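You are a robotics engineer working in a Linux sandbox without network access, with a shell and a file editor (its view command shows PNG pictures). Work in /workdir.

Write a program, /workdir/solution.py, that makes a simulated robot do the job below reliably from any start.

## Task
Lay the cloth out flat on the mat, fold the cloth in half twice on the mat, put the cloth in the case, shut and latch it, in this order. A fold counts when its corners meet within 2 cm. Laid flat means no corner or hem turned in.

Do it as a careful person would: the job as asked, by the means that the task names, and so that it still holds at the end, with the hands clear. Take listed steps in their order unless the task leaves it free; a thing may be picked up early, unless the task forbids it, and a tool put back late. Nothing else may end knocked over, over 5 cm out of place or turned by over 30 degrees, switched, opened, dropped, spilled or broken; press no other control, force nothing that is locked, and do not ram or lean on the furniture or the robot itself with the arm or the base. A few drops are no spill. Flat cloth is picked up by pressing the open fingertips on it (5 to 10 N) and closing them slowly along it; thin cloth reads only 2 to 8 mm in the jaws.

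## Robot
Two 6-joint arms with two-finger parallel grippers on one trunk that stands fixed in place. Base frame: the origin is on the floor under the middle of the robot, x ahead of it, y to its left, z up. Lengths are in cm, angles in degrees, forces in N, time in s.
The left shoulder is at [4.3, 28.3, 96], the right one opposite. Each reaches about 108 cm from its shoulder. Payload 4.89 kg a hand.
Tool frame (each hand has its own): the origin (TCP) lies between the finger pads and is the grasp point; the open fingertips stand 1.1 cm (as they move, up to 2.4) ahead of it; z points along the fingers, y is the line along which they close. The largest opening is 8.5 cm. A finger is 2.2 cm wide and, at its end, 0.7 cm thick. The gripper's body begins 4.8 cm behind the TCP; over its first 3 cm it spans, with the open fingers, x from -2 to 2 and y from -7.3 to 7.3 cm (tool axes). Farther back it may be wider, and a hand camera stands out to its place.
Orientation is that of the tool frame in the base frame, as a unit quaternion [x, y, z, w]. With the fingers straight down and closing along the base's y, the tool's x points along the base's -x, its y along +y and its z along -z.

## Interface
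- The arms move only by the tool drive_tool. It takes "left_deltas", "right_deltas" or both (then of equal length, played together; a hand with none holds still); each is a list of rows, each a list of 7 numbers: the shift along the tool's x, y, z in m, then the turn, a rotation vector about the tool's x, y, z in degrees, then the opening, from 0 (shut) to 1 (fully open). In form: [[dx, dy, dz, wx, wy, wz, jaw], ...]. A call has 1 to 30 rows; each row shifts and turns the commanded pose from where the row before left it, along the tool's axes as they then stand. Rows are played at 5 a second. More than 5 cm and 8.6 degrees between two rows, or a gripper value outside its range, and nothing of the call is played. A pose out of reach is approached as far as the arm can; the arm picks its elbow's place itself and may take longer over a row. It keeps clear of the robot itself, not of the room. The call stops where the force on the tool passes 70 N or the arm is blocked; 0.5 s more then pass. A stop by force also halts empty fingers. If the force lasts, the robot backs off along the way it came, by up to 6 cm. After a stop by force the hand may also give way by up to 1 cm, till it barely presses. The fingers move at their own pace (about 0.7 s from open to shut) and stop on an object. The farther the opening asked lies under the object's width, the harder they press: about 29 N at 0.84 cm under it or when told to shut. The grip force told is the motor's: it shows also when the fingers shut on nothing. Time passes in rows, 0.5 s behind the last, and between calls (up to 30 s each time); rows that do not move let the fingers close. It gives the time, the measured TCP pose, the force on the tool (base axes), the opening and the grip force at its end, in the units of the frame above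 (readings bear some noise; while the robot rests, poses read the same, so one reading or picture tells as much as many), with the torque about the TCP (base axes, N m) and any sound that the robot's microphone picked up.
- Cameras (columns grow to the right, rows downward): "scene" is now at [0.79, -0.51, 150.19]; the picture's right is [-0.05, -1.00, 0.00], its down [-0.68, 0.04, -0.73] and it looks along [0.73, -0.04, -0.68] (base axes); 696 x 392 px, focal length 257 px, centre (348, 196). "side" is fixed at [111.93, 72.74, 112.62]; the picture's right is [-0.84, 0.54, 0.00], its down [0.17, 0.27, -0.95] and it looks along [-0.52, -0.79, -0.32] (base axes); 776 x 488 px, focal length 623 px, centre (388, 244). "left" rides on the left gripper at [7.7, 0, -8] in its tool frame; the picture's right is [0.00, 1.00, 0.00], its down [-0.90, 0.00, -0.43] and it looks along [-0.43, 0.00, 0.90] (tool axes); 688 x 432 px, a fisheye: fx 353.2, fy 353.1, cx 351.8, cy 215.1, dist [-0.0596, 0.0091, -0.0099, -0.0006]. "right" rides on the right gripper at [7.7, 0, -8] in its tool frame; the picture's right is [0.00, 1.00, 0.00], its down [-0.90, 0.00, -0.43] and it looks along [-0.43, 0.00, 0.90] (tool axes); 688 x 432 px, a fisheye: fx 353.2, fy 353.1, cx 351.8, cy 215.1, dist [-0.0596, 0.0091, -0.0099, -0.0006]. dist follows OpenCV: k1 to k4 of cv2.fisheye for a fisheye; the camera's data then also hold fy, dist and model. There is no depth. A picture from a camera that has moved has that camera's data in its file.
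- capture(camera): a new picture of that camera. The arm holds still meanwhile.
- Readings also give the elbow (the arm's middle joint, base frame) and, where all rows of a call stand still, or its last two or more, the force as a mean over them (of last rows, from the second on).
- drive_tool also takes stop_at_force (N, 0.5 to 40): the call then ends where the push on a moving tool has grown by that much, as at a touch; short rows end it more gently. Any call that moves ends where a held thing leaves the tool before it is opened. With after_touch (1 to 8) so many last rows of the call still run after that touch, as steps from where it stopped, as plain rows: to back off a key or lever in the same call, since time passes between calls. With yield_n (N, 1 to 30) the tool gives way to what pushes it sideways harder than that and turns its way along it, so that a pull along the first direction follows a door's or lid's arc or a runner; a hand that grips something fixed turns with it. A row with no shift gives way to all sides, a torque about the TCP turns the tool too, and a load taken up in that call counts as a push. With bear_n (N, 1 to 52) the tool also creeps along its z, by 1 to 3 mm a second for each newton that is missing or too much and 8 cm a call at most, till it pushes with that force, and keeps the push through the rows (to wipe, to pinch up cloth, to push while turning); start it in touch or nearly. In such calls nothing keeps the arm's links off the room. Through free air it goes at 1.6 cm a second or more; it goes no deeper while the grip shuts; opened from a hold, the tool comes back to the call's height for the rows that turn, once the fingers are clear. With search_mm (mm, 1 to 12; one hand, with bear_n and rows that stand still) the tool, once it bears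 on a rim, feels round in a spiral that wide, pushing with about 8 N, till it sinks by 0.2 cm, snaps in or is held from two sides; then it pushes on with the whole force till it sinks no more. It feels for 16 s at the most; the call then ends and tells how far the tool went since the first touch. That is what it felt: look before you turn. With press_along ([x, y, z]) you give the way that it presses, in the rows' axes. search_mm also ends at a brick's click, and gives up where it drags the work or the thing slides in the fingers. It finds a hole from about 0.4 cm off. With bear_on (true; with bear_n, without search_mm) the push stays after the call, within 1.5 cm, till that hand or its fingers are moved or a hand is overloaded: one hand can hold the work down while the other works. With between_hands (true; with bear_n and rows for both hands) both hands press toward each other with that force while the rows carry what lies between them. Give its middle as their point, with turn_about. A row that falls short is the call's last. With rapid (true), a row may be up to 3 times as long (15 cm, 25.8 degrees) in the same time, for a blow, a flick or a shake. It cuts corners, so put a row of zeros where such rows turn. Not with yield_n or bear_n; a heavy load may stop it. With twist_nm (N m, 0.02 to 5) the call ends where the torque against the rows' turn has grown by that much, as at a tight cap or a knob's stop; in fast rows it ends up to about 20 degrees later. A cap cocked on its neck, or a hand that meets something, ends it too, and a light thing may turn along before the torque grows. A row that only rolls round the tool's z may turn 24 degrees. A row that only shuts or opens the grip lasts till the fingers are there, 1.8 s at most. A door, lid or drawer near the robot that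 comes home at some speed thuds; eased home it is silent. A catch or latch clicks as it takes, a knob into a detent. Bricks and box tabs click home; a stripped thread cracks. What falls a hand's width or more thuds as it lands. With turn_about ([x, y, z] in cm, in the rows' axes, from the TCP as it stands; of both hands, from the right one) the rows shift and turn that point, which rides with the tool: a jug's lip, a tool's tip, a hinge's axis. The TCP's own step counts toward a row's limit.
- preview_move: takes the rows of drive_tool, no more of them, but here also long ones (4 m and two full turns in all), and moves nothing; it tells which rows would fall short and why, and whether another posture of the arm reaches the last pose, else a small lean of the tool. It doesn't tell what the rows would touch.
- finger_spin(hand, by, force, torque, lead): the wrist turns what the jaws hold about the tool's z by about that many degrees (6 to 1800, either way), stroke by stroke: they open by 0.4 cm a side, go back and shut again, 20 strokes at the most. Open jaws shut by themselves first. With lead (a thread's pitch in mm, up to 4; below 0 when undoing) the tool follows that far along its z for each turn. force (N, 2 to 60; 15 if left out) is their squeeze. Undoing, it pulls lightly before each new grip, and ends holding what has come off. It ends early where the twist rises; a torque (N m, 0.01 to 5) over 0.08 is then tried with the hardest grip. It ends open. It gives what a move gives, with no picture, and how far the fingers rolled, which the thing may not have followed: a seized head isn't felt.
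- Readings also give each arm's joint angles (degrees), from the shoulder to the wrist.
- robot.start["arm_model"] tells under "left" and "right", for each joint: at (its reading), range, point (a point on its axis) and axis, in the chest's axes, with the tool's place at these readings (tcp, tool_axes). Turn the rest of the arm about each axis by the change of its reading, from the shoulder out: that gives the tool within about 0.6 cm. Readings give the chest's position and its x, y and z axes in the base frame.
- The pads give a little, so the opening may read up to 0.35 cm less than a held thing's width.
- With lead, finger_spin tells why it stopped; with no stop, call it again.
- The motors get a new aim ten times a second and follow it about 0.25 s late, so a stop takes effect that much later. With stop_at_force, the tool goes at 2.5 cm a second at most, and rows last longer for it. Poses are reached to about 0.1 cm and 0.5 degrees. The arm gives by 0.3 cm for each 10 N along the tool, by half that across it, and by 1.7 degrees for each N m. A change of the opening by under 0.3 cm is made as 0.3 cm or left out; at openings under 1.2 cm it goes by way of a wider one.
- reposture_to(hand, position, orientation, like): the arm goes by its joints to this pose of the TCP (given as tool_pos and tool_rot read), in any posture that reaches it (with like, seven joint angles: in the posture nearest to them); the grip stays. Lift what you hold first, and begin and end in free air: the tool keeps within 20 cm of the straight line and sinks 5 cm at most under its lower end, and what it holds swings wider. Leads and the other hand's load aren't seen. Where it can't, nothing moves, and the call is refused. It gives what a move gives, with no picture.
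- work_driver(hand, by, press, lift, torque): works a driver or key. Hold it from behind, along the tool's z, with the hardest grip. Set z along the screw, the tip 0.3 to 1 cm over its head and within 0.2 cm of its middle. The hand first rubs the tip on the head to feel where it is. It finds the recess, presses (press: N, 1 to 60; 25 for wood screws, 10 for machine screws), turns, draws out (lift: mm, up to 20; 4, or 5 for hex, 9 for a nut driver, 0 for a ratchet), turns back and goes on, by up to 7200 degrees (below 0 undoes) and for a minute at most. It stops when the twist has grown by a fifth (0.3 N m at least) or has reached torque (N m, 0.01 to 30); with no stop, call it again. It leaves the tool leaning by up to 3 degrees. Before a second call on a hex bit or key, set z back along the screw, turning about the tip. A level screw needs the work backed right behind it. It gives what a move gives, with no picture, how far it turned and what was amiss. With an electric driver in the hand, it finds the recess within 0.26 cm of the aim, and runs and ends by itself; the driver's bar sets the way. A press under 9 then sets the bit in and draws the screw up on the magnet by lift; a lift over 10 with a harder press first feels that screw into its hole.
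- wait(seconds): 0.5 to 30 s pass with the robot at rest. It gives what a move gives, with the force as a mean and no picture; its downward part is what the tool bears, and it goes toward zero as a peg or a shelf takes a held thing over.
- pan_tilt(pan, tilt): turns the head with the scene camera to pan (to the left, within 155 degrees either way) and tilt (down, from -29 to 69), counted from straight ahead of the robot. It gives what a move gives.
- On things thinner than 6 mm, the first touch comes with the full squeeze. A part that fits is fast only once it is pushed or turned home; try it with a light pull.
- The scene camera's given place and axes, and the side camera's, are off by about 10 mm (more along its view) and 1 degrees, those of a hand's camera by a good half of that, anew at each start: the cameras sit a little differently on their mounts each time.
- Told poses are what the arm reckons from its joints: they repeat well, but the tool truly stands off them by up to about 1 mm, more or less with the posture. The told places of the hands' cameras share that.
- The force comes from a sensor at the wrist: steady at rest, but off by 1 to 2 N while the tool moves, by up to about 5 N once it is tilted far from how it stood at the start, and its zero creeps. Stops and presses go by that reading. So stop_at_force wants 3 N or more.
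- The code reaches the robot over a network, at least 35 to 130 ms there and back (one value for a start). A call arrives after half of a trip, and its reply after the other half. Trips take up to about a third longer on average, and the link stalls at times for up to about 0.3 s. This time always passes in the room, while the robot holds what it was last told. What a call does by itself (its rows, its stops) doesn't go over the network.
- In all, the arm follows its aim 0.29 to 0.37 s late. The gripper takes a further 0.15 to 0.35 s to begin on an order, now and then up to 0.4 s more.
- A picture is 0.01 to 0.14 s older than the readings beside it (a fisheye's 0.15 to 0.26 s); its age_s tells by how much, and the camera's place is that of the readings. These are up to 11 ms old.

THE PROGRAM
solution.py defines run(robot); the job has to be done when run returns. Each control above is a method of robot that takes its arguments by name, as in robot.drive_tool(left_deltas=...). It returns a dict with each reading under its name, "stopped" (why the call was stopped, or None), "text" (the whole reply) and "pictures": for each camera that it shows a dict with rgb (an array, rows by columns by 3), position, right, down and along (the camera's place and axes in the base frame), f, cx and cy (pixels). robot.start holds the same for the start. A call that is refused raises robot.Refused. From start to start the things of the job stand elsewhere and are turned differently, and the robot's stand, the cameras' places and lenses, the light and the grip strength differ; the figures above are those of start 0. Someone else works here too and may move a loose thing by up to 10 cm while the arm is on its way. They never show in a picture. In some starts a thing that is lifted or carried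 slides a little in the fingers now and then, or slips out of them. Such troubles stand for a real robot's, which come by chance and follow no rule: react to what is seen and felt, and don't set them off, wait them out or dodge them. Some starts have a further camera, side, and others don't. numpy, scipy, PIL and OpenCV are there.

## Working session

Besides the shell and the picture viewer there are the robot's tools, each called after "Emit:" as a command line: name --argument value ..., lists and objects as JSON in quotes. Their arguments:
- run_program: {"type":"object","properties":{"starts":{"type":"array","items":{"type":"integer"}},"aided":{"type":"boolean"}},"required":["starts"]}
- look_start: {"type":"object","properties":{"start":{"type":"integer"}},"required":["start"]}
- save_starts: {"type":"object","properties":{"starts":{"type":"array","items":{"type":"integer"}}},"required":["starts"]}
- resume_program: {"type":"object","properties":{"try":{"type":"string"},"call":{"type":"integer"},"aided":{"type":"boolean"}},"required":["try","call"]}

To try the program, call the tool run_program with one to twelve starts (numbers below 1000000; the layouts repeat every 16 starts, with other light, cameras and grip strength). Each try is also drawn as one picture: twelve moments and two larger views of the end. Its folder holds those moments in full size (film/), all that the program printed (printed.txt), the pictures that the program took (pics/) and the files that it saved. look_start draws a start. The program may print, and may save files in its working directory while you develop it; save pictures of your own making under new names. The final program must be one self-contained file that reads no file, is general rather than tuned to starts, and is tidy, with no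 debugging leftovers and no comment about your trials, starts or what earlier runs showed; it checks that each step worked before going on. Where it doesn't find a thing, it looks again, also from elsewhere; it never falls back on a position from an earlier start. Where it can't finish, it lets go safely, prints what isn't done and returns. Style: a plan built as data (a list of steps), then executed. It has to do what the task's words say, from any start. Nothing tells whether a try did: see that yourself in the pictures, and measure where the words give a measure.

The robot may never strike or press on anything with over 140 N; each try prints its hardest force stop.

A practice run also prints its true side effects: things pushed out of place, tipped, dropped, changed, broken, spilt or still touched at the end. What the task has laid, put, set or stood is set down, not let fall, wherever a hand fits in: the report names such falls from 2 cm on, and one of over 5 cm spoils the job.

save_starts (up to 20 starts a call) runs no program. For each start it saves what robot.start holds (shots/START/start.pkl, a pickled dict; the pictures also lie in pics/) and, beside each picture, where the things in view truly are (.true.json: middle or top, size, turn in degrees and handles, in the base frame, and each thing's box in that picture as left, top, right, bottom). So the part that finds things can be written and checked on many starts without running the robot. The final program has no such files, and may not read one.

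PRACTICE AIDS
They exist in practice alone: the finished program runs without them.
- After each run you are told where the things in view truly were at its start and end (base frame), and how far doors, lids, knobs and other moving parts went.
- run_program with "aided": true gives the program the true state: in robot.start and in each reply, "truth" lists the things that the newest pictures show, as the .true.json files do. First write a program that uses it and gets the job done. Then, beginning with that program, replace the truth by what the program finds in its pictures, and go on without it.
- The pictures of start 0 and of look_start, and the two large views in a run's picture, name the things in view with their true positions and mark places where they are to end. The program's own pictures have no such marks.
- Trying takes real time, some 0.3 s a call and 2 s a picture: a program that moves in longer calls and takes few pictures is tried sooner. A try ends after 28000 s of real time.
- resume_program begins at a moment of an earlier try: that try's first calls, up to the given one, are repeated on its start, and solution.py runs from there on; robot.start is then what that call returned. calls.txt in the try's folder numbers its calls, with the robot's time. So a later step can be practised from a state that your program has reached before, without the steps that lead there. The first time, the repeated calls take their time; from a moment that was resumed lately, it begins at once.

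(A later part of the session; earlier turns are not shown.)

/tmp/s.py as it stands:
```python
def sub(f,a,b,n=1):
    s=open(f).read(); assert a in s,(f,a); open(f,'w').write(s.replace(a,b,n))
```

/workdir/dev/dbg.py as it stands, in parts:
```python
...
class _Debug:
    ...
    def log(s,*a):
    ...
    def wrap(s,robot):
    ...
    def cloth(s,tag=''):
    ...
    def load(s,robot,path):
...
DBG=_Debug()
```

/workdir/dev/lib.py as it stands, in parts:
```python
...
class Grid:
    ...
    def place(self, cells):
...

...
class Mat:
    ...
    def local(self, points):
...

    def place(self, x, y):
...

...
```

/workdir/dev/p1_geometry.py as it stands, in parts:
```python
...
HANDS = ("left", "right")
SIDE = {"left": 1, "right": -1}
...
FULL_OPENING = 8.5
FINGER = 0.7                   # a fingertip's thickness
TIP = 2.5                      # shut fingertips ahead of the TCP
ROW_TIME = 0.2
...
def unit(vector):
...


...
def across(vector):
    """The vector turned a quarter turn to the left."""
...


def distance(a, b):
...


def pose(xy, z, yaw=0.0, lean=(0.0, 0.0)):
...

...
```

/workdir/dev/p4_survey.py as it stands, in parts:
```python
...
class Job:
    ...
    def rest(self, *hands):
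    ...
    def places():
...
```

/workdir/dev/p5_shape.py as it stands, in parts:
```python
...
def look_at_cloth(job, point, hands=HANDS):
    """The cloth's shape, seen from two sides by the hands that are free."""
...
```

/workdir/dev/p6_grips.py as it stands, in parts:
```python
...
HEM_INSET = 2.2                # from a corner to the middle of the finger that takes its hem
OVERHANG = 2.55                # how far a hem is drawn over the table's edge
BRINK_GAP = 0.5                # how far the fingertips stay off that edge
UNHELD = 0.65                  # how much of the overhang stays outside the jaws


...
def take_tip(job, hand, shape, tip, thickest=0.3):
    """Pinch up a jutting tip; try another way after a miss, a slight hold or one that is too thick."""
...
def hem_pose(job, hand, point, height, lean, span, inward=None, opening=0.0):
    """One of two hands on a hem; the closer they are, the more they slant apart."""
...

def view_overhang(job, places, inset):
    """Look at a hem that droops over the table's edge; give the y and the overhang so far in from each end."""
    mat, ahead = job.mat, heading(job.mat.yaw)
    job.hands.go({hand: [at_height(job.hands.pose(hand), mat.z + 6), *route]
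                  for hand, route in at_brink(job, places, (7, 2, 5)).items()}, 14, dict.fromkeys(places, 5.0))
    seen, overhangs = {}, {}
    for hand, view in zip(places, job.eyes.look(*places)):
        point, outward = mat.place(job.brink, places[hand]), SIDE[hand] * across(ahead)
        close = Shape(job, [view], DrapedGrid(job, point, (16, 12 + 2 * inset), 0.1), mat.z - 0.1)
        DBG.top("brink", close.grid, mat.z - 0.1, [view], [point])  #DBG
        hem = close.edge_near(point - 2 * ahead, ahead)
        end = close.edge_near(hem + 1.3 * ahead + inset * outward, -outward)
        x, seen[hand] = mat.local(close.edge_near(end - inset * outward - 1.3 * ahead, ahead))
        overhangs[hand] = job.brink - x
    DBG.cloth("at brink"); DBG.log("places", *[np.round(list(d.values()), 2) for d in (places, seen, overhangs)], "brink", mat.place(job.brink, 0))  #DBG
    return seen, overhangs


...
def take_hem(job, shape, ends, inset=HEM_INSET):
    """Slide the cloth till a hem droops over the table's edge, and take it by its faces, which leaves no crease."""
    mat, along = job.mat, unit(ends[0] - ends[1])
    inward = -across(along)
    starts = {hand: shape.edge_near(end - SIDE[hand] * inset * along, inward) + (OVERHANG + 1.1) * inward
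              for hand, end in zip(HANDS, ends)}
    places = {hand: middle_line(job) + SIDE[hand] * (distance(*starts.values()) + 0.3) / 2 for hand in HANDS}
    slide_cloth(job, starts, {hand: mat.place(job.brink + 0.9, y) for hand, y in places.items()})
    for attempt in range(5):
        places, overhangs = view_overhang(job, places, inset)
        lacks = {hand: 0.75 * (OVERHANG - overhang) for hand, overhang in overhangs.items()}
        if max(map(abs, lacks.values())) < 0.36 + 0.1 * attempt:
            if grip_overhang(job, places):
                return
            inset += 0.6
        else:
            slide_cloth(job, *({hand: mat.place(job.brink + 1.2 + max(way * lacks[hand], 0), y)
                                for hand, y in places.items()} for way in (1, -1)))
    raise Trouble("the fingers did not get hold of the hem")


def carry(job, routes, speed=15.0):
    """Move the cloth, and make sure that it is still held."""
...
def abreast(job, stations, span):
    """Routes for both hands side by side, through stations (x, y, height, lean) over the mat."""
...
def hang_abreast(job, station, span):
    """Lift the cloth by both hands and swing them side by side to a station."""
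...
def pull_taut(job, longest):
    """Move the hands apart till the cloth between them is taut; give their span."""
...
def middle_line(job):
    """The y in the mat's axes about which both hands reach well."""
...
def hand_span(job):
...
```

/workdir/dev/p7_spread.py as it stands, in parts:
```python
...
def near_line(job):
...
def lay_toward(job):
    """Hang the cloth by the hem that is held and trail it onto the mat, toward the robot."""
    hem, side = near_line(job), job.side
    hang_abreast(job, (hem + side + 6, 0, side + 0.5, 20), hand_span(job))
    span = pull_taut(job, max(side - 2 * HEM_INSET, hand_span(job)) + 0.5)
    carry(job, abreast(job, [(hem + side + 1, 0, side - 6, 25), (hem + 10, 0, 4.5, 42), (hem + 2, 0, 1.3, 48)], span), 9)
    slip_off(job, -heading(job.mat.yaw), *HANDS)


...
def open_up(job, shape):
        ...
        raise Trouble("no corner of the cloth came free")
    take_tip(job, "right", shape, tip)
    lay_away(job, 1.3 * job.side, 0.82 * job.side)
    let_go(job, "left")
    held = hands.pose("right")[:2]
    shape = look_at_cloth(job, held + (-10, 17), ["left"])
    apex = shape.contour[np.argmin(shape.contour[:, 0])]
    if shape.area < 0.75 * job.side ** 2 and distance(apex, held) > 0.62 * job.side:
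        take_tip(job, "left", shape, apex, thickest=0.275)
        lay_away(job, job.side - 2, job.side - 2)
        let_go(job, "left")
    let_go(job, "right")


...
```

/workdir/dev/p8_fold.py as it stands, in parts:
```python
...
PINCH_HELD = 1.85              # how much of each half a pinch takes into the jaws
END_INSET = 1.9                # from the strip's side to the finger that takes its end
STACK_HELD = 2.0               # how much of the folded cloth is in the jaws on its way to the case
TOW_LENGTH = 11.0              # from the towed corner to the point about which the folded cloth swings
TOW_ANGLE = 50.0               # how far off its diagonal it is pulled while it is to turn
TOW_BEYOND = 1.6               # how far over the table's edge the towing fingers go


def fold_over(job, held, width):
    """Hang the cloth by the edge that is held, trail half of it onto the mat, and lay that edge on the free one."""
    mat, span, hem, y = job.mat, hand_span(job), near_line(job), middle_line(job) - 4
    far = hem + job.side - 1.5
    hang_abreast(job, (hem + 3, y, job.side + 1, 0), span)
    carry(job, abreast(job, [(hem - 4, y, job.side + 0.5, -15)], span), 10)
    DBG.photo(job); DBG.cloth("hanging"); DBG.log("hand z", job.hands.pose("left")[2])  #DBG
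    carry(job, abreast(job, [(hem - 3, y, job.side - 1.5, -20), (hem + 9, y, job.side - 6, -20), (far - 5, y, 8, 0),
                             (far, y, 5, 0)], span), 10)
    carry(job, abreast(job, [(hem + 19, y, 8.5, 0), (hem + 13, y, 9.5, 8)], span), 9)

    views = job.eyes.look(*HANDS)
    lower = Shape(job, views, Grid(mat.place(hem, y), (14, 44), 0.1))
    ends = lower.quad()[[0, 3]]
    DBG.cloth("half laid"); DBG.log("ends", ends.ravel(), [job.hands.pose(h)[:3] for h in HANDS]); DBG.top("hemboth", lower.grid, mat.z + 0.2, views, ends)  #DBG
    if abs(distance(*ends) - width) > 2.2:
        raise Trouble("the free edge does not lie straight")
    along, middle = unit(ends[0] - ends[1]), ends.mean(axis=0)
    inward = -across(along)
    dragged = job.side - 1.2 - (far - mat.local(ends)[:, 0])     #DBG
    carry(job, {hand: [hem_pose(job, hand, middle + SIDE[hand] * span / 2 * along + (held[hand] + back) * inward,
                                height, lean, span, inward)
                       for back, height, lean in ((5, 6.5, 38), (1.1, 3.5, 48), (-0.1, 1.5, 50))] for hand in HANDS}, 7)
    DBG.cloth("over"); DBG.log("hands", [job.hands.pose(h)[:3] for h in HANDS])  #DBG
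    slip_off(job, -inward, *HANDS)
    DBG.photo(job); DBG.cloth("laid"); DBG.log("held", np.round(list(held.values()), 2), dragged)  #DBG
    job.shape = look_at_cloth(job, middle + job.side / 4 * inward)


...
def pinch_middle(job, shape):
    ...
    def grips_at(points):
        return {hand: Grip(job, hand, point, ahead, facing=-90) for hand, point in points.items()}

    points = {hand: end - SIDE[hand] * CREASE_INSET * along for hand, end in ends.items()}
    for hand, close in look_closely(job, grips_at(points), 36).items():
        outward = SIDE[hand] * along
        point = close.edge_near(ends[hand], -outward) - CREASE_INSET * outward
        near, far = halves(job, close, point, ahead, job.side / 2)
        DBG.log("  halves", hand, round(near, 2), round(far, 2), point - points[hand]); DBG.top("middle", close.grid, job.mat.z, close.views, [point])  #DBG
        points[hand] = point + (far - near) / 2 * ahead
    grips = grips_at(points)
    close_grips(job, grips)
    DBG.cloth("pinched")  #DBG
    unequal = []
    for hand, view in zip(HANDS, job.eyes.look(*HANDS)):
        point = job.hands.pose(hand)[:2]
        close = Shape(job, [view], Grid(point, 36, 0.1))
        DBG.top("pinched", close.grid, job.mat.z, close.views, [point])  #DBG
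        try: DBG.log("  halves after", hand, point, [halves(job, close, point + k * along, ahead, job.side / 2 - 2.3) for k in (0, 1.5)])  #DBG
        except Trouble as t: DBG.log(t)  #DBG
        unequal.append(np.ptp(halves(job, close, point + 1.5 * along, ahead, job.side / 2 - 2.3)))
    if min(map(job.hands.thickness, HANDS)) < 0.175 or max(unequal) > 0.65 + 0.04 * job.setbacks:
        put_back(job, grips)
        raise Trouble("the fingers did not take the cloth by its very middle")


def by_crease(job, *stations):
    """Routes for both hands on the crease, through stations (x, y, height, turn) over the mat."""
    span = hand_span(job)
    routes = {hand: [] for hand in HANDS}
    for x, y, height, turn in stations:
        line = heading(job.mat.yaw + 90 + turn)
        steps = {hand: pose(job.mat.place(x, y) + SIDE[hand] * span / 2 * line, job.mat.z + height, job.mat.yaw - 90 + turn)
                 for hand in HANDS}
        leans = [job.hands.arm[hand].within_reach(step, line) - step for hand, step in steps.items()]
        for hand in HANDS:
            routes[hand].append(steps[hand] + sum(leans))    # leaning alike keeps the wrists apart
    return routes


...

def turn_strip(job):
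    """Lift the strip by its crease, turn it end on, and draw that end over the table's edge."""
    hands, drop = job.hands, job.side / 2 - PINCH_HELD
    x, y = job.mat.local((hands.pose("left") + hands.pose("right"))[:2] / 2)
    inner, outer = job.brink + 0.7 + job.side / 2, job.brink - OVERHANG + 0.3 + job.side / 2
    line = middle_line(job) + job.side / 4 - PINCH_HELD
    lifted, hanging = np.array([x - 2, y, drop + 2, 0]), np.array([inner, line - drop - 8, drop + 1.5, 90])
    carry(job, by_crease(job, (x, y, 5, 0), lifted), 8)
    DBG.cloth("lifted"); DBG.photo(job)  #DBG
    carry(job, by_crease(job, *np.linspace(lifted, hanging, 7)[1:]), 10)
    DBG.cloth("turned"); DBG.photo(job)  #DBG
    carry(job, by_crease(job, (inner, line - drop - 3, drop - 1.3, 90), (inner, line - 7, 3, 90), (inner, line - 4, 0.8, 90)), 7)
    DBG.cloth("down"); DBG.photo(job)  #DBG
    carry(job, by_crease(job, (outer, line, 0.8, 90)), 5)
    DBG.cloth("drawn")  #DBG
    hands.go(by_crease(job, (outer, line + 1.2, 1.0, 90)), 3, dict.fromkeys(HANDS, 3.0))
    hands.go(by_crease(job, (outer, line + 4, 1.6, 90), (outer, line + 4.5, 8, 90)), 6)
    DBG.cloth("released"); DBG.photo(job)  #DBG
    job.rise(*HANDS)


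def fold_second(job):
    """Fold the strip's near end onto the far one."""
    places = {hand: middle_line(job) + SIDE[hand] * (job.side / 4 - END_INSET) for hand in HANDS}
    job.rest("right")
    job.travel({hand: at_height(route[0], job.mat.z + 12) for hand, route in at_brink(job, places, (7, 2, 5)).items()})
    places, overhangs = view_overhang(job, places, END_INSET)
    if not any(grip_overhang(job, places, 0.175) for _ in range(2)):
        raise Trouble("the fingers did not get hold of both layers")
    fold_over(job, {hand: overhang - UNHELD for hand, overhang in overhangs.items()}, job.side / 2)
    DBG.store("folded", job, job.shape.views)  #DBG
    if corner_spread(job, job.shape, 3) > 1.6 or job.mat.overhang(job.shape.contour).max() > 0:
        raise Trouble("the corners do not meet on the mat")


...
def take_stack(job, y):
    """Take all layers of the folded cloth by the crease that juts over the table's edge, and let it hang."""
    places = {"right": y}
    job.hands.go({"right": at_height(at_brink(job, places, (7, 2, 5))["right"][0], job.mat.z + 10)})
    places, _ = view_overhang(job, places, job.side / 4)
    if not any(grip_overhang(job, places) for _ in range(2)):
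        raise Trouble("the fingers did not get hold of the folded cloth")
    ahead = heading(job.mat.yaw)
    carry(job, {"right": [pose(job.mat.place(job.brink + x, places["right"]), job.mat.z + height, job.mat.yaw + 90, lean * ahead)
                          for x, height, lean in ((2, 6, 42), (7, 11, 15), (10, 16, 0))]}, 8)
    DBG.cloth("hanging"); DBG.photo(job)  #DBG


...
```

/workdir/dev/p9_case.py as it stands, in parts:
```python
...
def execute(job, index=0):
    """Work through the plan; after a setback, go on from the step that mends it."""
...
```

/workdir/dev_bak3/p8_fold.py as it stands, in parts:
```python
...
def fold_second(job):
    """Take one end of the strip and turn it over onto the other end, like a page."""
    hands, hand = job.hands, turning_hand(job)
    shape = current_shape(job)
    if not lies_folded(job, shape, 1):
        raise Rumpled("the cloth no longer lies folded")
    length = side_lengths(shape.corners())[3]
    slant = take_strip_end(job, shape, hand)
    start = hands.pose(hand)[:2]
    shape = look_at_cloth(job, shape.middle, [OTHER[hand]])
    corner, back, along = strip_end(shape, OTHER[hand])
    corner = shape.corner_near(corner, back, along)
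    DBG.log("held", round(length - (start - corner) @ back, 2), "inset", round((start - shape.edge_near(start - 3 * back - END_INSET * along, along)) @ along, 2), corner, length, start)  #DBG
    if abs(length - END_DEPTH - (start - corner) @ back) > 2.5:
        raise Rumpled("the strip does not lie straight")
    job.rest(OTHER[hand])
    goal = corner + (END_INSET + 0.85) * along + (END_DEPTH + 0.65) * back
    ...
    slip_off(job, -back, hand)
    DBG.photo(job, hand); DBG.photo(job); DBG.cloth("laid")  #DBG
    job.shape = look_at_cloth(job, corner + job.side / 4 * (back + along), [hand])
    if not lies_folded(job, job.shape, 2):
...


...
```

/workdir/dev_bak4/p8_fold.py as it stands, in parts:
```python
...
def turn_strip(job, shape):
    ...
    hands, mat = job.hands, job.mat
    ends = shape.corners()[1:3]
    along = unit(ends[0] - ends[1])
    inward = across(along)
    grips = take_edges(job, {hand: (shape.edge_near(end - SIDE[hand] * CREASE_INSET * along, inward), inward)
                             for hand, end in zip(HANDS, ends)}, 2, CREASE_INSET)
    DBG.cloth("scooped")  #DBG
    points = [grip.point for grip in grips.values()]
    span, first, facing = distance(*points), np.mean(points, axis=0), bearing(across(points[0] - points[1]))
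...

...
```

```bash
cd /workdir; cp -r dev dev_bak7; cd dev; cat > /tmp/ed.py <<'E'
exec(open('/tmp/s.py').read())
sub('p1_geometry.py','''FINGER = 0.7                   # a fingertip's thickness
''','')
# grips
sub('p6_grips.py','''UNHELD = 0.65                  # how much of the overhang stays outside the jaws
''','')
sub('p6_grips.py','''def view_overhang(job, places, inset):''','''def view_overhang(job, places, insets):''')
sub('p6_grips.py','''        point, outward = mat.place(job.brink, places[hand]), SIDE[hand] * across(ahead)
''','''        point, outward, inset = mat.place(job.brink, places[hand]), SIDE[hand] * across(ahead), insets[hand]
''')
sub('p6_grips.py','''        places, overhangs = view_overhang(job, places, inset)
''','''        places, overhangs = view_overhang(job, places, dict.fromkeys(HANDS, inset))
''')
# spread
sub('p7_spread.py','''    hem, side = near_line(job), job.side
    hang_abreast(job, (hem + side + 6, 0, side + 0.5, 20), hand_span(job))
    span = pull_taut(job, max(side - 2 * HEM_INSET, hand_span(job)) + 0.5)
    carry(job, abreast(job, [(hem + side + 1, 0, side - 6, 25), (hem + 10, 0, 4.5, 42), (hem + 2, 0, 1.3, 48)], span), 9)
''','''    hem, side, y = near_line(job), job.side, middle_line(job) / 8
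    hang_abreast(job, (hem + side + 5, y, side + 0.5, 20), hand_span(job))
    span = pull_taut(job, max(side - 2, hand_span(job) + 0.5))
    carry(job, abreast(job, [(hem + side, y, side - 6, 25), (hem + 10, y, 4.5, 42), (hem + 2, y, 1.3, 48)], span), 9)
''')
sub('p7_spread.py','''        take_tip(job, "left", shape, apex, thickest=0.275)
''','''        carry(job, {"right": pose(held, job.mat.z + 1.5, hands.pose("right")[3], (0, 22))})    # room for the other wrist
        take_tip(job, "left", shape, apex, thickest=0.275)
''')
# folds
sub('p8_fold.py','''END_INSET = 1.9                # from the strip's side to the finger that takes its end
STACK_HELD = 2.0 ''','''END_INSETS = {"left": 1.6, "right": 2.4}    # from the strip's crease and hems to the fingers that take its end
END_HELD = 2.6                 # how far behind the strip's free end those fingers lay the other one
END_ASIDE = 1.5                # and how far from its hems the right ones do
STRIP_LINE = 8.0               # the y in the base frame at which the strip is handed over the table's edge
STACK_HELD = 2.7 ''')
sub('p8_fold.py','TOW_BEYOND = 1.6 ','TOW_BEYOND = 2.6 ')
sub('p8_fold.py','''def fold_over(job, held, width):''','''def fold_over(job):''')
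sub('p8_fold.py','''    if abs(distance(*ends) - width) > 2.2:''','''    if abs(distance(*ends) - job.side / 2) > 2.2:''')
sub('p8_fold.py','''    along, middle = unit(ends[0] - ends[1]), ends.mean(axis=0)
    inward = -across(along)
    dragged = job.side - 1.2 - (far - mat.local(ends)[:, 0])     #DBG
    carry(job, {hand: [hem_pose(job, hand, middle + SIDE[hand] * span / 2 * along + (held[hand] + back) * inward,
                                height, lean, span, inward)
                       for back, height, lean in ((5, 6.5, 38), (1.1, 3.5, 48), (-0.1, 1.5, 50))] for hand in HANDS}, 7)
''','''    along = unit(ends[0] - ends[1])
    inward = -across(along)
    middle = ends[1] + (END_ASIDE + span / 2) * along + END_HELD * inward
    carry(job, {hand: [hem_pose(job, hand, middle + SIDE[hand] * span / 2 * along + back * inward, height, lean, span, inward)
                       for back, height, lean in ((5, 6.5, 38), (1.2, 3.5, 48), (0, 1.5, 50))] for hand in HANDS}, 7)
''')
sub('p8_fold.py','''DBG.cloth("laid"); DBG.log("held", np.round(list(held.values()), 2), dragged)  #DBG
    job.shape = look_at_cloth(job, middle + job.side / 4 * inward)''','''DBG.cloth("laid")  #DBG
    job.shape = look_at_cloth(job, middle + (job.side / 4 - END_HELD) * inward)''')
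sub('p8_fold.py','ahead, facing=-90)','ahead, facing=90)')
sub('p8_fold.py','''point + (far - near) / 2 * ahead''','''point + ((far - near) / 2 + 0.1) * ahead    # the near half will lie outside the bend''')
sub('p8_fold.py','''for k in (0, 1.5)])  #DBG''','''for k in (-3 * SIDE[hand], 0)])  #DBG''')
sub('p8_fold.py','''point + 1.5 * along, ahead''','''point - 3 * SIDE[hand] * along, ahead''')
sub('p8_fold.py','''max(unequal) > 0.65 + 0.04 * job.setbacks''','''max(unequal) > 0.85 + 0.04 * job.setbacks''')
sub('p8_fold.py','''job.mat.z + height, job.mat.yaw - 90 + turn)''','''job.mat.z + height, job.mat.yaw + 90 + turn)''')
sub('p8_fold.py','''    """Lift the strip by its crease, turn it end on, and draw that end over the table's edge."""''','''    """Lift the strip by its crease, turn it end on with the better smoothed half below, and draw that end over the edge."""''')
sub('p8_fold.py','''job.brink - OVERHANG + 0.3 + job.side / 2
    line = middle_line(job) + job.side / 4 - PINCH_HELD''','''job.brink - OVERHANG + 0.2 + job.side / 2
    line = STRIP_LINE - job.mat.centre[1] + job.side / 4 - PINCH_HELD''')
s=open('p8_fold.py').read()
a=s.index('def turn_strip'); b=s.index('def fold_second')
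s=s[:a]+s[a:b].replace(', 90)',', -90)').replace(', 90])',', -90])')+s[b:]
open('p8_fold.py','w').write(s)
sub('p8_fold.py','''    places = {hand: middle_line(job) + SIDE[hand] * (job.side / 4 - END_INSET) for hand in HANDS}
    job.rest("right")
''','''    places = {hand: STRIP_LINE - job.mat.centre[1] + SIDE[hand] * (job.side / 4 - END_INSETS[hand]) for hand in HANDS}
    job.rest("left")
''')
sub('p8_fold.py','''    places, overhangs = view_overhang(job, places, END_INSET)
''','''    places, _ = view_overhang(job, places, END_INSETS)
    places["left"] = max(places["left"], places["right"] + 9.3)
''')
sub('p8_fold.py','''    fold_over(job, {hand: overhang - UNHELD for hand, overhang in overhangs.items()}, job.side / 2)''','''    fold_over(job)''')
sub('p8_fold.py','job.shape, 3) > 1.6','job.shape, 3) > 1.9')
sub('p8_fold.py','''view_overhang(job, places, job.side / 4)''','''view_overhang(job, places, {"right": job.side / 4})''')
E
python3 /tmp/ed.py; sed -n '/def turn_strip/,/def tow_to/p' p8_fold.py; cat build.py
```

```text
def turn_strip(job):
    """Lift the strip by its crease, turn it end on with the better smoothed half below, and draw that end over the edge."""
    hands, drop = job.hands, job.side / 2 - PINCH_HELD
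    x, y = job.mat.local((hands.pose("left") + hands.pose("right"))[:2] / 2)
    inner, outer = job.brink + 0.7 + job.side / 2, job.brink - OVERHANG + 0.2 + job.side / 2
    line = STRIP_LINE - job.mat.centre[1] + job.side / 4 - PINCH_HELD
    lifted, hanging = np.array([x - 2, y, drop + 2, 0]), np.array([inner, line - drop - 8, drop + 1.5, -90])
    carry(job, by_crease(job, (x, y, 5, 0), lifted), 8)
    DBG.cloth("lifted"); DBG.photo(job)  #DBG
    carry(job, by_crease(job, *np.linspace(lifted, hanging, 7)[1:]), 10)
    DBG.cloth("turned"); DBG.photo(job)  #DBG
    carry(job, by_crease(job, (inner, line - drop - 3, drop - 1.3, -90), (inner, line - 7, 3, -90), (inner, line - 4, 0.8, -90)), 7)
    DBG.cloth("down"); DBG.photo(job)  #DBG
    carry(job, by_crease(job, (outer, line, 0.8, -90)), 5)
    DBG.cloth("drawn")  #DBG
    hands.go(by_crease(job, (outer, line + 1.2, 1.0, -90)), 3, dict.fromkeys(HANDS, 3.0))
    hands.go(by_crease(job, (outer, line + 4, 1.6, -90), (outer, line + 4.5, 8, -90)), 6)
    DBG.cloth("released"); DBG.photo(job)  #DBG
    job.rise(*HANDS)


def fold_second(job):
    """Fold the strip's near end onto the far one."""
    places = {hand: STRIP_LINE - job.mat.centre[1] + SIDE[hand] * (job.side / 4 - END_INSETS[hand]) for hand in HANDS}
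    job.rest("left")
    job.travel({hand: at_height(route[0], job.mat.z + 12) for hand, route in at_brink(job, places, (7, 2, 5)).items()})
    places, _ = view_overhang(job, places, END_INSETS)
    places["left"] = max(places["left"], places["right"] + 9.3)
    if not any(grip_overhang(job, places, 0.175) for _ in range(2)):
        raise Trouble("the fingers did not get hold of both layers")
    fold_over(job)
    DBG.store("folded", job, job.shape.views)  #DBG
    if corner_spread(job, job.shape, 3) > 1.9 or job.mat.overhang(job.shape.contour).max() > 0:
        raise Trouble("the corners do not meet on the mat")


def tow_to_brink(job, shape):
import sys,glob,os
os.chdir('/workdir/dev')
final=sys.argv[1]=='final'
parts=sorted(glob.glob('p[0-9]_*.py'))
src=[open(p).read() for p in parts]
if final:
    out=''.join(l for l in ''.join(src).splitlines(True) if '#DBG' not in l).rstrip()+'\n'
    assert 'DBG' not in out
else:
    out=src[0]+open('dbg.py').read()+''.join(src[1:])+'\n'+(open(sys.argv[1]).read() if sys.argv[1]!='lib' else '')
compile(out,'s','exec')
open('/workdir/dev/lib.py' if sys.argv[1]=='lib' else '/workdir/solution.py','w').write(out)
```

```bash
cd /workdir/dev; tail -n 20 e5[1235678].py | cut -c1-200; ls ../runs/079_start53/*.pkl
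```

```text
==> e51.py <==
        DBG.photo(job); DBG.cloth(tag); DBG.log(hands.pose('right'),hands.force('right'))
    def drag(p,path,n,yaw=-90,opening=0):
        st=pose(p,z,yaw)
        job.hands.go({'right':[at_height(hands.pose('right'),z+8),shifted(st,z=4),shifted(st,z=.7)]},openings={'right':opening})
        hands.play({'right':[hands.pose('right')]*9},bear_n=n,bear_on=True)
        tell('pressed')
        zz=hands.pose('right')[2]
        for leg in path:
            hands.trace({'right':[pose(p+np.array(q[:2]),zz,yaw+q[2]) for q in leg]},5,bear_n=n,bear_on=True)
            tell('dragged')
        hands.go({'right':shifted(hands.pose('right'),z=5)})
        tell('off')
    edge=shape.edge_near(c[1:3].mean(0),inward)
    R=7
    arc=[(R*np.sin(a),-R*(1-np.cos(a)),-np.degrees(max(a-11/R*(1-np.exp(-a*R/11)),0))) for a in np.linspace(0,np.pi,9)[1:]]
    th=arc[-1][2]
    line=[(-s,-2*R,-180+(180+th)*np.exp(-s/11)) for s in (3,6,10,14,18)]
    drag(edge+0.7*inward,[arc[:4],arc[4:],line],6,yaw=60)
    shape=look_at_cloth(job, job.mat.place(-10,-10),['right'])
    drag(shape.middle,[[(1.5,0,0)]],25,yaw=0)

==> e52.py <==
    job=DBG.load(DBG.wrap(robot), '/workdir/runs/083_start53/state_6_222.pkl')
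    hands=job.hands; z=job.mat.z
    global SCOOP_DEPTH
    job.rest('left')
    for depth,share in ((4.5,.42),(3.8,.42),(5.5,.42)):
        SCOOP_DEPTH=depth
        shape=look_at_cloth(job, job.mat.place(-6,0),['right'])
        c=shape.corners(); along=unit(c[2]-c[3]); inward=across(along)
        edge=shape.edge_near(c[3]+share*(c[2]-c[3]),inward)
        grip=take_edges(job,{'right':(edge,inward)},4)['right']
        DBG.cloth("scooped"); DBG.photo(job, "right")
        drop=job.side/2-depth
        P=lambda ahead,h,lean=0: pose(grip.point+ahead*inward,z+h,grip.yaw,lean*inward)
        carry(job,{'right':[P(1,4),P(4,drop-1),P(5,drop+3)]},8)
        DBG.cloth("hanging"); DBG.photo(job); DBG.log(hands.width('right'))
        carry(job,{'right':[P(12,drop+1.5),P(9,drop-1,10),P(3,4,20),P(0,1.2,20)]},8)
        DBG.cloth("down"); DBG.photo(job)
        hands.go({'right':P(-1.2,1.4,20)},3,{'right':2.5})
        hands.go({'right':[P(-4.5,1.8,20),P(-5,8,10)]},6)
        DBG.cloth("released"); DBG.photo(job)

==> e53.py <==
def run(robot):
    DBG.most=1
    job=DBG.load(DBG.wrap(robot), '/workdir/runs/083_start53/state_6_222.pkl')
    DBG.stop_at=7; execute(job,6)

==> e55.py <==
        zz=hands.pose('left')[2]
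        for leg in path:
            hands.trace({'left':[pose(p+np.array(q[:2]),zz,yaw+q[2]) for q in leg]},5,bear_n=n,bear_on=True)
            tell('dragged')
        hands.go({'left':shifted(hands.pose('left'),z=5)})
        tell('off')
    edge=shape.edge_near(c[1]-2.5*along,inward)
    drag(edge+0.3*inward,[[(*(4*along),0)],[(*(9*along),0)]],4,0)
    shape=look_at_cloth(job, job.mat.place(-6,8),['left'])
    c=shape.corners(); along=unit(c[1]-c[2]); inward=across(along)
    edge=shape.edge_near(c[1]-6.5*along,inward)
    grip=Grip(job,'left',edge+0.6*inward,along,PINCH_WIDTH,facing=0)
    job.hands.go({'left':shifted(grip.stance(grip.width),z=8)})
    close_grips(job,{'left':grip}); tell('pinched'); DBG.photo(job,'left')
    carry(job,{'left':[pose(grip.point+a*inward,z+h,grip.yaw) for a,h in((1,4),(5,11),(7,17))]},8)
    tell('hanging'); DBG.log(hands.width('left'))
    carry(job,{'left':[pose(grip.point+a*inward,z+h,grip.yaw) for a,h in((13,14),(9,10),(3,4),(0,1.2))]},8)
    tell('down')
    put_back(job,{'left':grip}); tell('released')
    shape=look_at_cloth(job, job.mat.place(-6,8),['left'])

==> e56.py <==
    job=DBG.load(DBG.wrap(robot), '/workdir/runs/083_start53/state_6_222.pkl')
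    hands=job.hands; z=job.mat.z; H='right'
    def tell(tag):
        DBG.photo(job); DBG.cloth(tag); DBG.log(hands.pose(H),hands.width(H))
    shape=look_at_cloth(job, job.mat.place(-6,0))
    job.rest('left')
    for depth,width in ((2.4,8.0),(1.7,6.6)):
        c=shape.corners(); inward=unit(c[3]-c[1])
        grip=Grip(job,H,c[1]+depth*inward,across(inward),width,facing=45)
        job.hands.go({H:shifted(grip.stance(grip.width),z=8)})
        close_grips(job,{H:grip}); tell('pinched'); DBG.photo(job,H)
        P=lambda a,h,l=0: pose(grip.point+a*inward,z+h,grip.yaw,l*inward)
        carry(job,{H:[P(1,4),P(6,13),P(9,21)]},8)
        tell('hanging')
        carry(job,{H:[P(18,18),P(13,14,10),P(4,5,20),P(0,1.2,20)]},8)
        tell('down')
        hands.go({H:P(0,1.4,20)},3,{H:4.5})
        hands.go({H:[P(-2,4,20),P(-3,9,10)]},6)
        tell('released')
        shape=look_at_cloth(job, job.mat.place(-6,0),[H])

==> e57.py <==
        DBG.log(tag,hands.pose(H),hands.width(H))
    shape=look_at_cloth(job, job.mat.place(-6,0))
    job.rest('left')
    c=shape.corners()
    for (a,b),share,depth in (((3,2),.42,4.3),((0,3),.42,5.5),((3,2),.75,5.5)):
        edge=c[a]+share*(c[b]-c[a]); inward=across(unit(c[b]-c[a]))
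        def scoop(): return Grip(job,H,edge+depth*inward,inward,depth+.7,layers=4,facing=0 if a==3 else -90)
        hands.go({H:shifted(scoop().stance(5),z=10)})
        edge=look_closely(job,{H:scoop()})[H].edge_near(edge,inward); grip=scoop()
        scoop_only(job,H,grip); tell('SCOOP %s'%depth); DBG.photo(job,H); DBG.cloth()
        if hands.width(H)>.52:
            hands.wait(2); tell('waited')
        for lift in (0,.4,.4,.4):
            if hands.width(H)<.52: break
            p=hands.pose(H); w=hands.width(H)+.5
            hands.set_opening({H:w})
            hands.play({H:[shifted(p,z=lift/2),shifted(p,z=lift)]})
            hands.set_opening({H:0}); tell('lift %s'%lift); DBG.photo(job,H)
        hands.go({H:shifted(hands.pose(H),z=2.5)},6); DBG.photo(job); DBG.cloth('up')
        put_back(job,{H:grip})

==> e58.py <==
    carry(job,{H:route},6); tell('turned')
    def look():
        v=job.eyes.look(H); s=Shape(job,v,DrapedGrid(job,hands.pose(H)[:2]+(3,-6),30,.1)); DBG.top('tow',s.grid,z,v,s.quad()); DBG.log(mat.local(s.quad()),job.brink)
    look()
    rest=mat.local(p)[0]-(job.brink-2.6+1.0)
    p=p+heading(th1)*rest*1.414
    carry(job,{H:[pose(p,z+.6,th1)]},6); tell('at brink'); look()
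    hands.play({H:[pose(p,z+.6,th1)]*4},{H:[1.5,3,4.5,6]})
    hands.go({H:shifted(hands.pose(H),z=9)}); tell('released')
    places={H:mat.local(p)[1]-5.5}
    hands.go({H:at_height(at_brink(job,places,(7,2,5))[H][0],z+10)})
    places,over=view_overhang(job,places,6.5)
    grip_overhang(job,places); tell('gripped')
    y=places[H]; b=job.brink
    P=lambda x,h,l=0: pose(mat.place(x,y),z+h,mat.yaw,(l,0))
    carry(job,{H:[P(b+2,6,40),P(b+7,11,15),P(b+9,14,0)]},8); tell('hanging')
    carry(job,{H:[P(b+20,13,5),P(b+16,10,15),P(b+10,4,22),P(b+8,1.2,22)]},8); tell('down')
    hands.go({H:P(b+7,1.4,20)},3,{H:2.0})
    hands.go({H:[P(b+4,1.8,10),P(b+4,9)]},6); tell('released')
    look_at_cloth(job,mat.place(b+14,y),[H])
../runs/079_start53/state_0_0.pkl
../runs/079_start53/state_1_36.pkl
../runs/079_start53/state_2_40.pkl
../runs/079_start53/state_3_67.pkl
../runs/079_start53/state_4_158.pkl
../runs/079_start53/state_5_191.pkl
../runs/079_start53/state_6_228.pkl
```

```bash
cd /workdir/dev; cat > e59.py <<'E'
def run(robot):
    DBG.most=1
    job=DBG.load(DBG.wrap(robot), '/workdir/runs/079_start53/state_4_158.pkl')
    DBG.stop_at=7; execute(job,4)
E
python3 build.py e59.py
```

```text
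(no output)
```

Emit:
resume_program --try "079_start53" --call 158 --aided true

```text
start 53: the program ran to its end; ended at 377 s after 41 calls; force stops 0; side effects: none; picture: runs/098_start53/film.png
truly, at the start (base frame, cm): cloth middle [83.2, 34.0, 75.6], its own corners [[90.8, 39.0, 74.1], [88.7, 31.2, 74.1], [74.1, 25.0, 74.1], [86.0, 38.8, 79.0]], 30% lying open; mat top [86.0, 0.0, 74.2], turned -90.0 degrees; case top [76.9, -27.3, 74.5], turned 7.0 degrees; case lid middle [75.2, -14.4, 88.9], turned to 112.0 degrees (shut 0.0, open 112.0); case middle [77.0, -27.8, 77.0], turned 7.0 degrees; case latch middle [78.4, -38.6, 78.4], turned to 75.0 degrees (shut 0.0, open 75.0)
truly, at the end (base frame, cm): cloth middle [74.6, 7.3, 74.2], its own corners [[61.1, 1.2, 72.8], [62.7, 1.9, 72.6], [88.8, 1.0, 74.3], [87.9, 1.0, 74.4]], 50% lying open; mat top [86.0, 0.0, 74.2], turned -90.0 degrees; case top [81.2, -44.9, 74.4], turned -180.0 degrees
truly, parts that move: case lid turns from 0 (shut) to 112 (open) degrees: 112 at the start, 112 to 112 on the way, 112 at the end; case latch turns from 0 (shut) to 75 (open) degrees: 75 at the start, 75 to 75 on the way, 75 at the end
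Setback in 'fold the cloth again': a hand did not get through (fell short).
While letting go: a hand did not get through (fell short).
While letting go: a hand did not get through (fell short).
While letting go: a hand did not get through (fell short).
```

```bash
cd /workdir; grep -v "  view\|saved" runs/098_start53/log.txt | tail -40 | cut -c1-330
```

```text
[166 317s] area 765
[167 323s]   drive  l [85.4 11.1 83.9 88.8  0.3  0.2] w7.04 F[-0.4 -0.3  0.6] | r [ 84.9 -12.4  83.9  88.5   0.    0.2] w7.04 F[-0.4  0.3 -0.6]  
[170 323s]   halves left 13.98 13.53 [-0.   -0.11]
[170 323s]   halves right 14.13 13.69 [-0.   -0.09]
[171 326s]   drive  l [85.2 10.9 74.5 88.7  0.2  0.2] w4.32 F[ 0.3  0.4 -0.5] | r [ 84.7 -12.5  74.6  88.5   0.    0.2] w4.32 F[-0.4  0.9 -0.2]  
[172 328s]   drive {'bear_n': 10, 'bear_on': True} l [85.3 10.9 74.  88.7  0.1  0.2] w4.40 F[-1.4  0.7  8.3] | r [ 84.7 -12.5  74.1  88.5   0.    0.2] w4.40 F[-2.2 -0.1  8.1]  
[172 328s]   landed [(np.float64(0.16), [0.02, 0.17, 0.0]), (np.float64(0.2), [-0.1, 0.05, 0.02])]
[173 336s]   drive {'bear_n': 10, 'bear_on': True} l [85.3 10.9 74.3 88.2  0.2 -0.4] w0.40 F[ 0.6  0.3 10.6] | r [ 84.6 -12.4  74.3  88.5   0.5   0.2] w0.32 F[-2.3  2.1  8.9]  
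[174 338s]   drive  l [85.2 10.9 75.2 88.1 -0.1 -0.4] w0.20 F[ 0.4 -0.4 -0.2] | r [ 84.6 -12.5  75.2  88.5   0.4  -0.2] w0.20 F[0.  1.  0.2]  
[174 338s] GRIP [('left', 0, 4.3, array([85.2, 10.9]), 0.2, True), ('right', 0, 4.3, array([ 84.6, -12.5]), 0.2, True)]
[174 338s] TRUE cloth pinched [[95.9, -14.7, 74.3], [72.6, -13.7, 74.3], [73.4, 13.9, 74.3], [97.2, 12.4, 74.3]] top 76.8 d01,12,23,30,02,13=[23.3 27.6 23.8 27.1 36.4 35.9] open 0.89
[177 338s]   halves after left [85.19 10.91] [array([11.8 , 12.01]), array([11.69, 11.73])]
[177 338s]   halves after right [ 84.61 -12.48] [array([12.37, 12.2 ]), array([12.33, 11.71])]
[178 342s]   drive  l [85.  10.9 88.1 90.3 -0.1 -0.2] w0.20 F[-0.5 -0.1 -0.2] | r [ 85.1 -12.4  88.2  90.2  -0.3   0.2] w0.20 F[ 0.6  0.7 -0.7]  
[178 342s] TRUE cloth lifted [[85.7, -14.4, 76.5], [85.2, -14.0, 76.1], [85.2, 13.5, 76.2], [86.0, 12.7, 76.2]] top 89.7 d01,12,23,30,02,13=[ 0.8 27.5  1.1 27.1 27.9 26.7] open 0.11
[180 345s]   drive  l [65.6 11.5 87.5 90.6  0.1  0.1] w0.20 F[ 0.5  0.3 -0.2] | r [ 65.8 -11.9  87.6  90.5  -0.1  -0.2] w0.20 F[ 0.1 -0.2  0.5]  
[180 345s] TRUE cloth before comb [[66.3, -13.8, 75.9], [66.0, -13.5, 75.5], [66.2, 14.0, 75.7], [66.8, 13.3, 75.7]] top 89.2 d01,12,23,30,02,13=[ 0.6 27.5  0.9 27.1 27.8 26.8] open 0.11
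[182 350s]   drive  l [86.5 11.7 74.9 90.2 -0.   0.2] w0.20 F[-0.8  0.3 -0.5] | r [ 86.7 -11.7  75.   90.5   0.3   0.3] w0.20 F[-0.6  1.1  0. ]  
[183 350s] TRUE cloth fold 1 [[75.0, -13.7, 74.3], [74.6, -13.4, 74.3], [74.4, 14.2, 74.4], [74.5, 13.5, 74.3]] top 76.6 d01,12,23,30,02,13=[ 0.5 27.6  0.7 27.2 27.9 26.9] open 0.49
[185 355s]   drive  l [84.6 11.7 88.1 90.2 -0.   0.2] w0.20 F[ 0.8 -0.1 -0.7] | r [ 84.7 -11.7  88.   90.   -0.1  -0.2] w0.20 F[ 0.2  1.4 -0.8]  
[185 355s] TRUE cloth lifted [[84.8, -13.7, 76.2], [84.6, -13.3, 76.0], [84.7, 14.2, 76.2], [84.9, 13.6, 76.1]] top 89.6 d01,12,23,30,02,13=[ 0.5 27.5  0.6 27.3 27.9 26.9] open 0.10
[187 360s]   drive  l [89.3 -6.8 87.6  0.6 20.1  0.3] w0.20 F[-0.1  0.1  0.3] | r [66.  -7.  87.6  0.2 19.9  0. ] w0.20 F[-1.   0.1  1.3]  
[187 360s] TRUE cloth turned [[64.2, -8.2, 76.1], [66.2, -3.5, 76.3], [92.0, -7.0, 76.6], [91.1, -7.3, 76.2]] top 89.6 d01,12,23,30,02,13=[ 5.1 26.   1.  26.9 27.8 25.2] open 0.14
[189 364s]   drive  l [89.2  9.  74.9  0.2  0.2 -0.2] w0.20 F[ 0.6 -0.2  0.1] | r [65.8  9.  75.   0.3 -0.1  0.1] w0.20 F[-0.1 -0.4 -0.2]  
[189 364s] TRUE cloth down [[63.6, -2.7, 75.0], [65.9, -0.4, 74.1], [91.7, -3.1, 74.3], [90.8, -3.1, 74.4]] top 76.6 d01,12,23,30,02,13=[ 3.4 25.9  0.9 27.2 28.1 25. ] open 0.49
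[191 366s]   drive  l [86.3 13.  75.   0.2 -0.3 -0.2] w0.20 F[ 0.5 -0.6  0.3] | r [62.7 12.9 75.   0.3 -0.1  0.1] w0.20 F[ 0.1  0.1 -0.4]  
[191 366s] TRUE cloth drawn [[60.8, 1.2, 73.1], [62.6, 2.0, 72.7], [88.8, 1.0, 74.3], [87.9, 1.0, 74.4]] top 76.6 d01,12,23,30,02,13=[ 2.  26.3  0.9 27.1 28.  25.4] open 0.48
[192 368s]   drive  l [86.1 14.3 75.1  0.2 -0.3  0.3] w3.00 F[ 0.1 -0.2 -0.3] | r [62.8 14.1 75.1  0.5  0.5  0. ] w3.00 F[ 0.2 -0.3 -0.6]  
[193 371s]   drive  l [86.1 17.6 82.2  0.3  0.3 -0.2] w3.00 F[-0.3 -0.1  0. ] | r [62.8 17.5 82.2 -0.1 -0.2  0. ] w3.00 F[ 0.3  0.6 -0.5]  
[193 371s] TRUE cloth released [[61.1, 1.2, 72.8], [62.7, 1.9, 72.6], [88.8, 1.0, 74.3], [87.9, 1.0, 74.4]] top 75.2 d01,12,23,30,02,13=[ 1.8 26.2  0.9 26.8 27.7 25.3] open 0.50
[195 373s]   drive  l [ 86.1  17.5 103.2   0.3   1.   -0.2] w3.00 F[ 0.9  0.1 -0.6] | r [ 62.8  17.5 103.1  -0.1  -0.1   0. ] w3.00 F[0.3 0.4 0. ]  
[195 373s] STEP fold the cloth again
[196 374s]   drive  l [ 82.7  20.3 103.7   0.3   1.   -0.3] w3.00 F[-0.1 -0.1  0.2] | r [ 62.7  17.5 103.2  -0.1  -0.2   0. ] w3.00 F[0.1 0.2 0.2]  ['left hand out of reach, approached as far as the arm can: row 3 (row 3: the arm would meet the other arm; short by 2.3 cm and 0.0 degrees)']
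[196 374s] TROUBLE a hand did not get through (fell short)
[197 375s]   drive  l [ 82.7  20.3 103.7   0.3   1.   -0.2] w3.00 F[-0.2 -0.3 -0.1] | r [ 62.8  17.4 103.2  -0.1  -0.2   0. ] w3.00 F[ 0.2  0.1 -0.2]  ['left hand out of reach, approached as far as the arm can: row 1 (row 1: the arm would meet the other arm; short by 1.2 cm and 0.0 degrees)']
[197 375s] RELEASE a hand did not get through (fell short)
[198 376s]   drive  l [ 82.7  20.3 103.7   0.3   1.   -0.2] w3.00 F[-0.2 -0.4  0.1] | r [ 62.8  17.4 103.2  -0.1  -0.2   0. ] w3.00 F[0.  0.4 0. ]  ['left hand out of reach, approached as far as the arm can: row 1 (row 1: the arm would meet the other arm; short by 1.2 cm and 0.0 degrees)']
[198 376s] RELEASE a hand did not get through (fell short)
[199 377s]   drive  l [ 82.7  20.3 103.7   0.3   1.   -0.2] w3.00 F[-0.2 -0.1 -0.2] | r [ 62.8  17.4 103.2  -0.1  -0.2   0. ] w3.00 F[0.4 0.1 0. ]  ['left hand out of reach, approached as far as the arm can: row 1 (row 1: the arm would meet the other arm; short by 1.2 cm and 0.0 degrees)']
[199 377s] RELEASE a hand did not get through (fell short)
```

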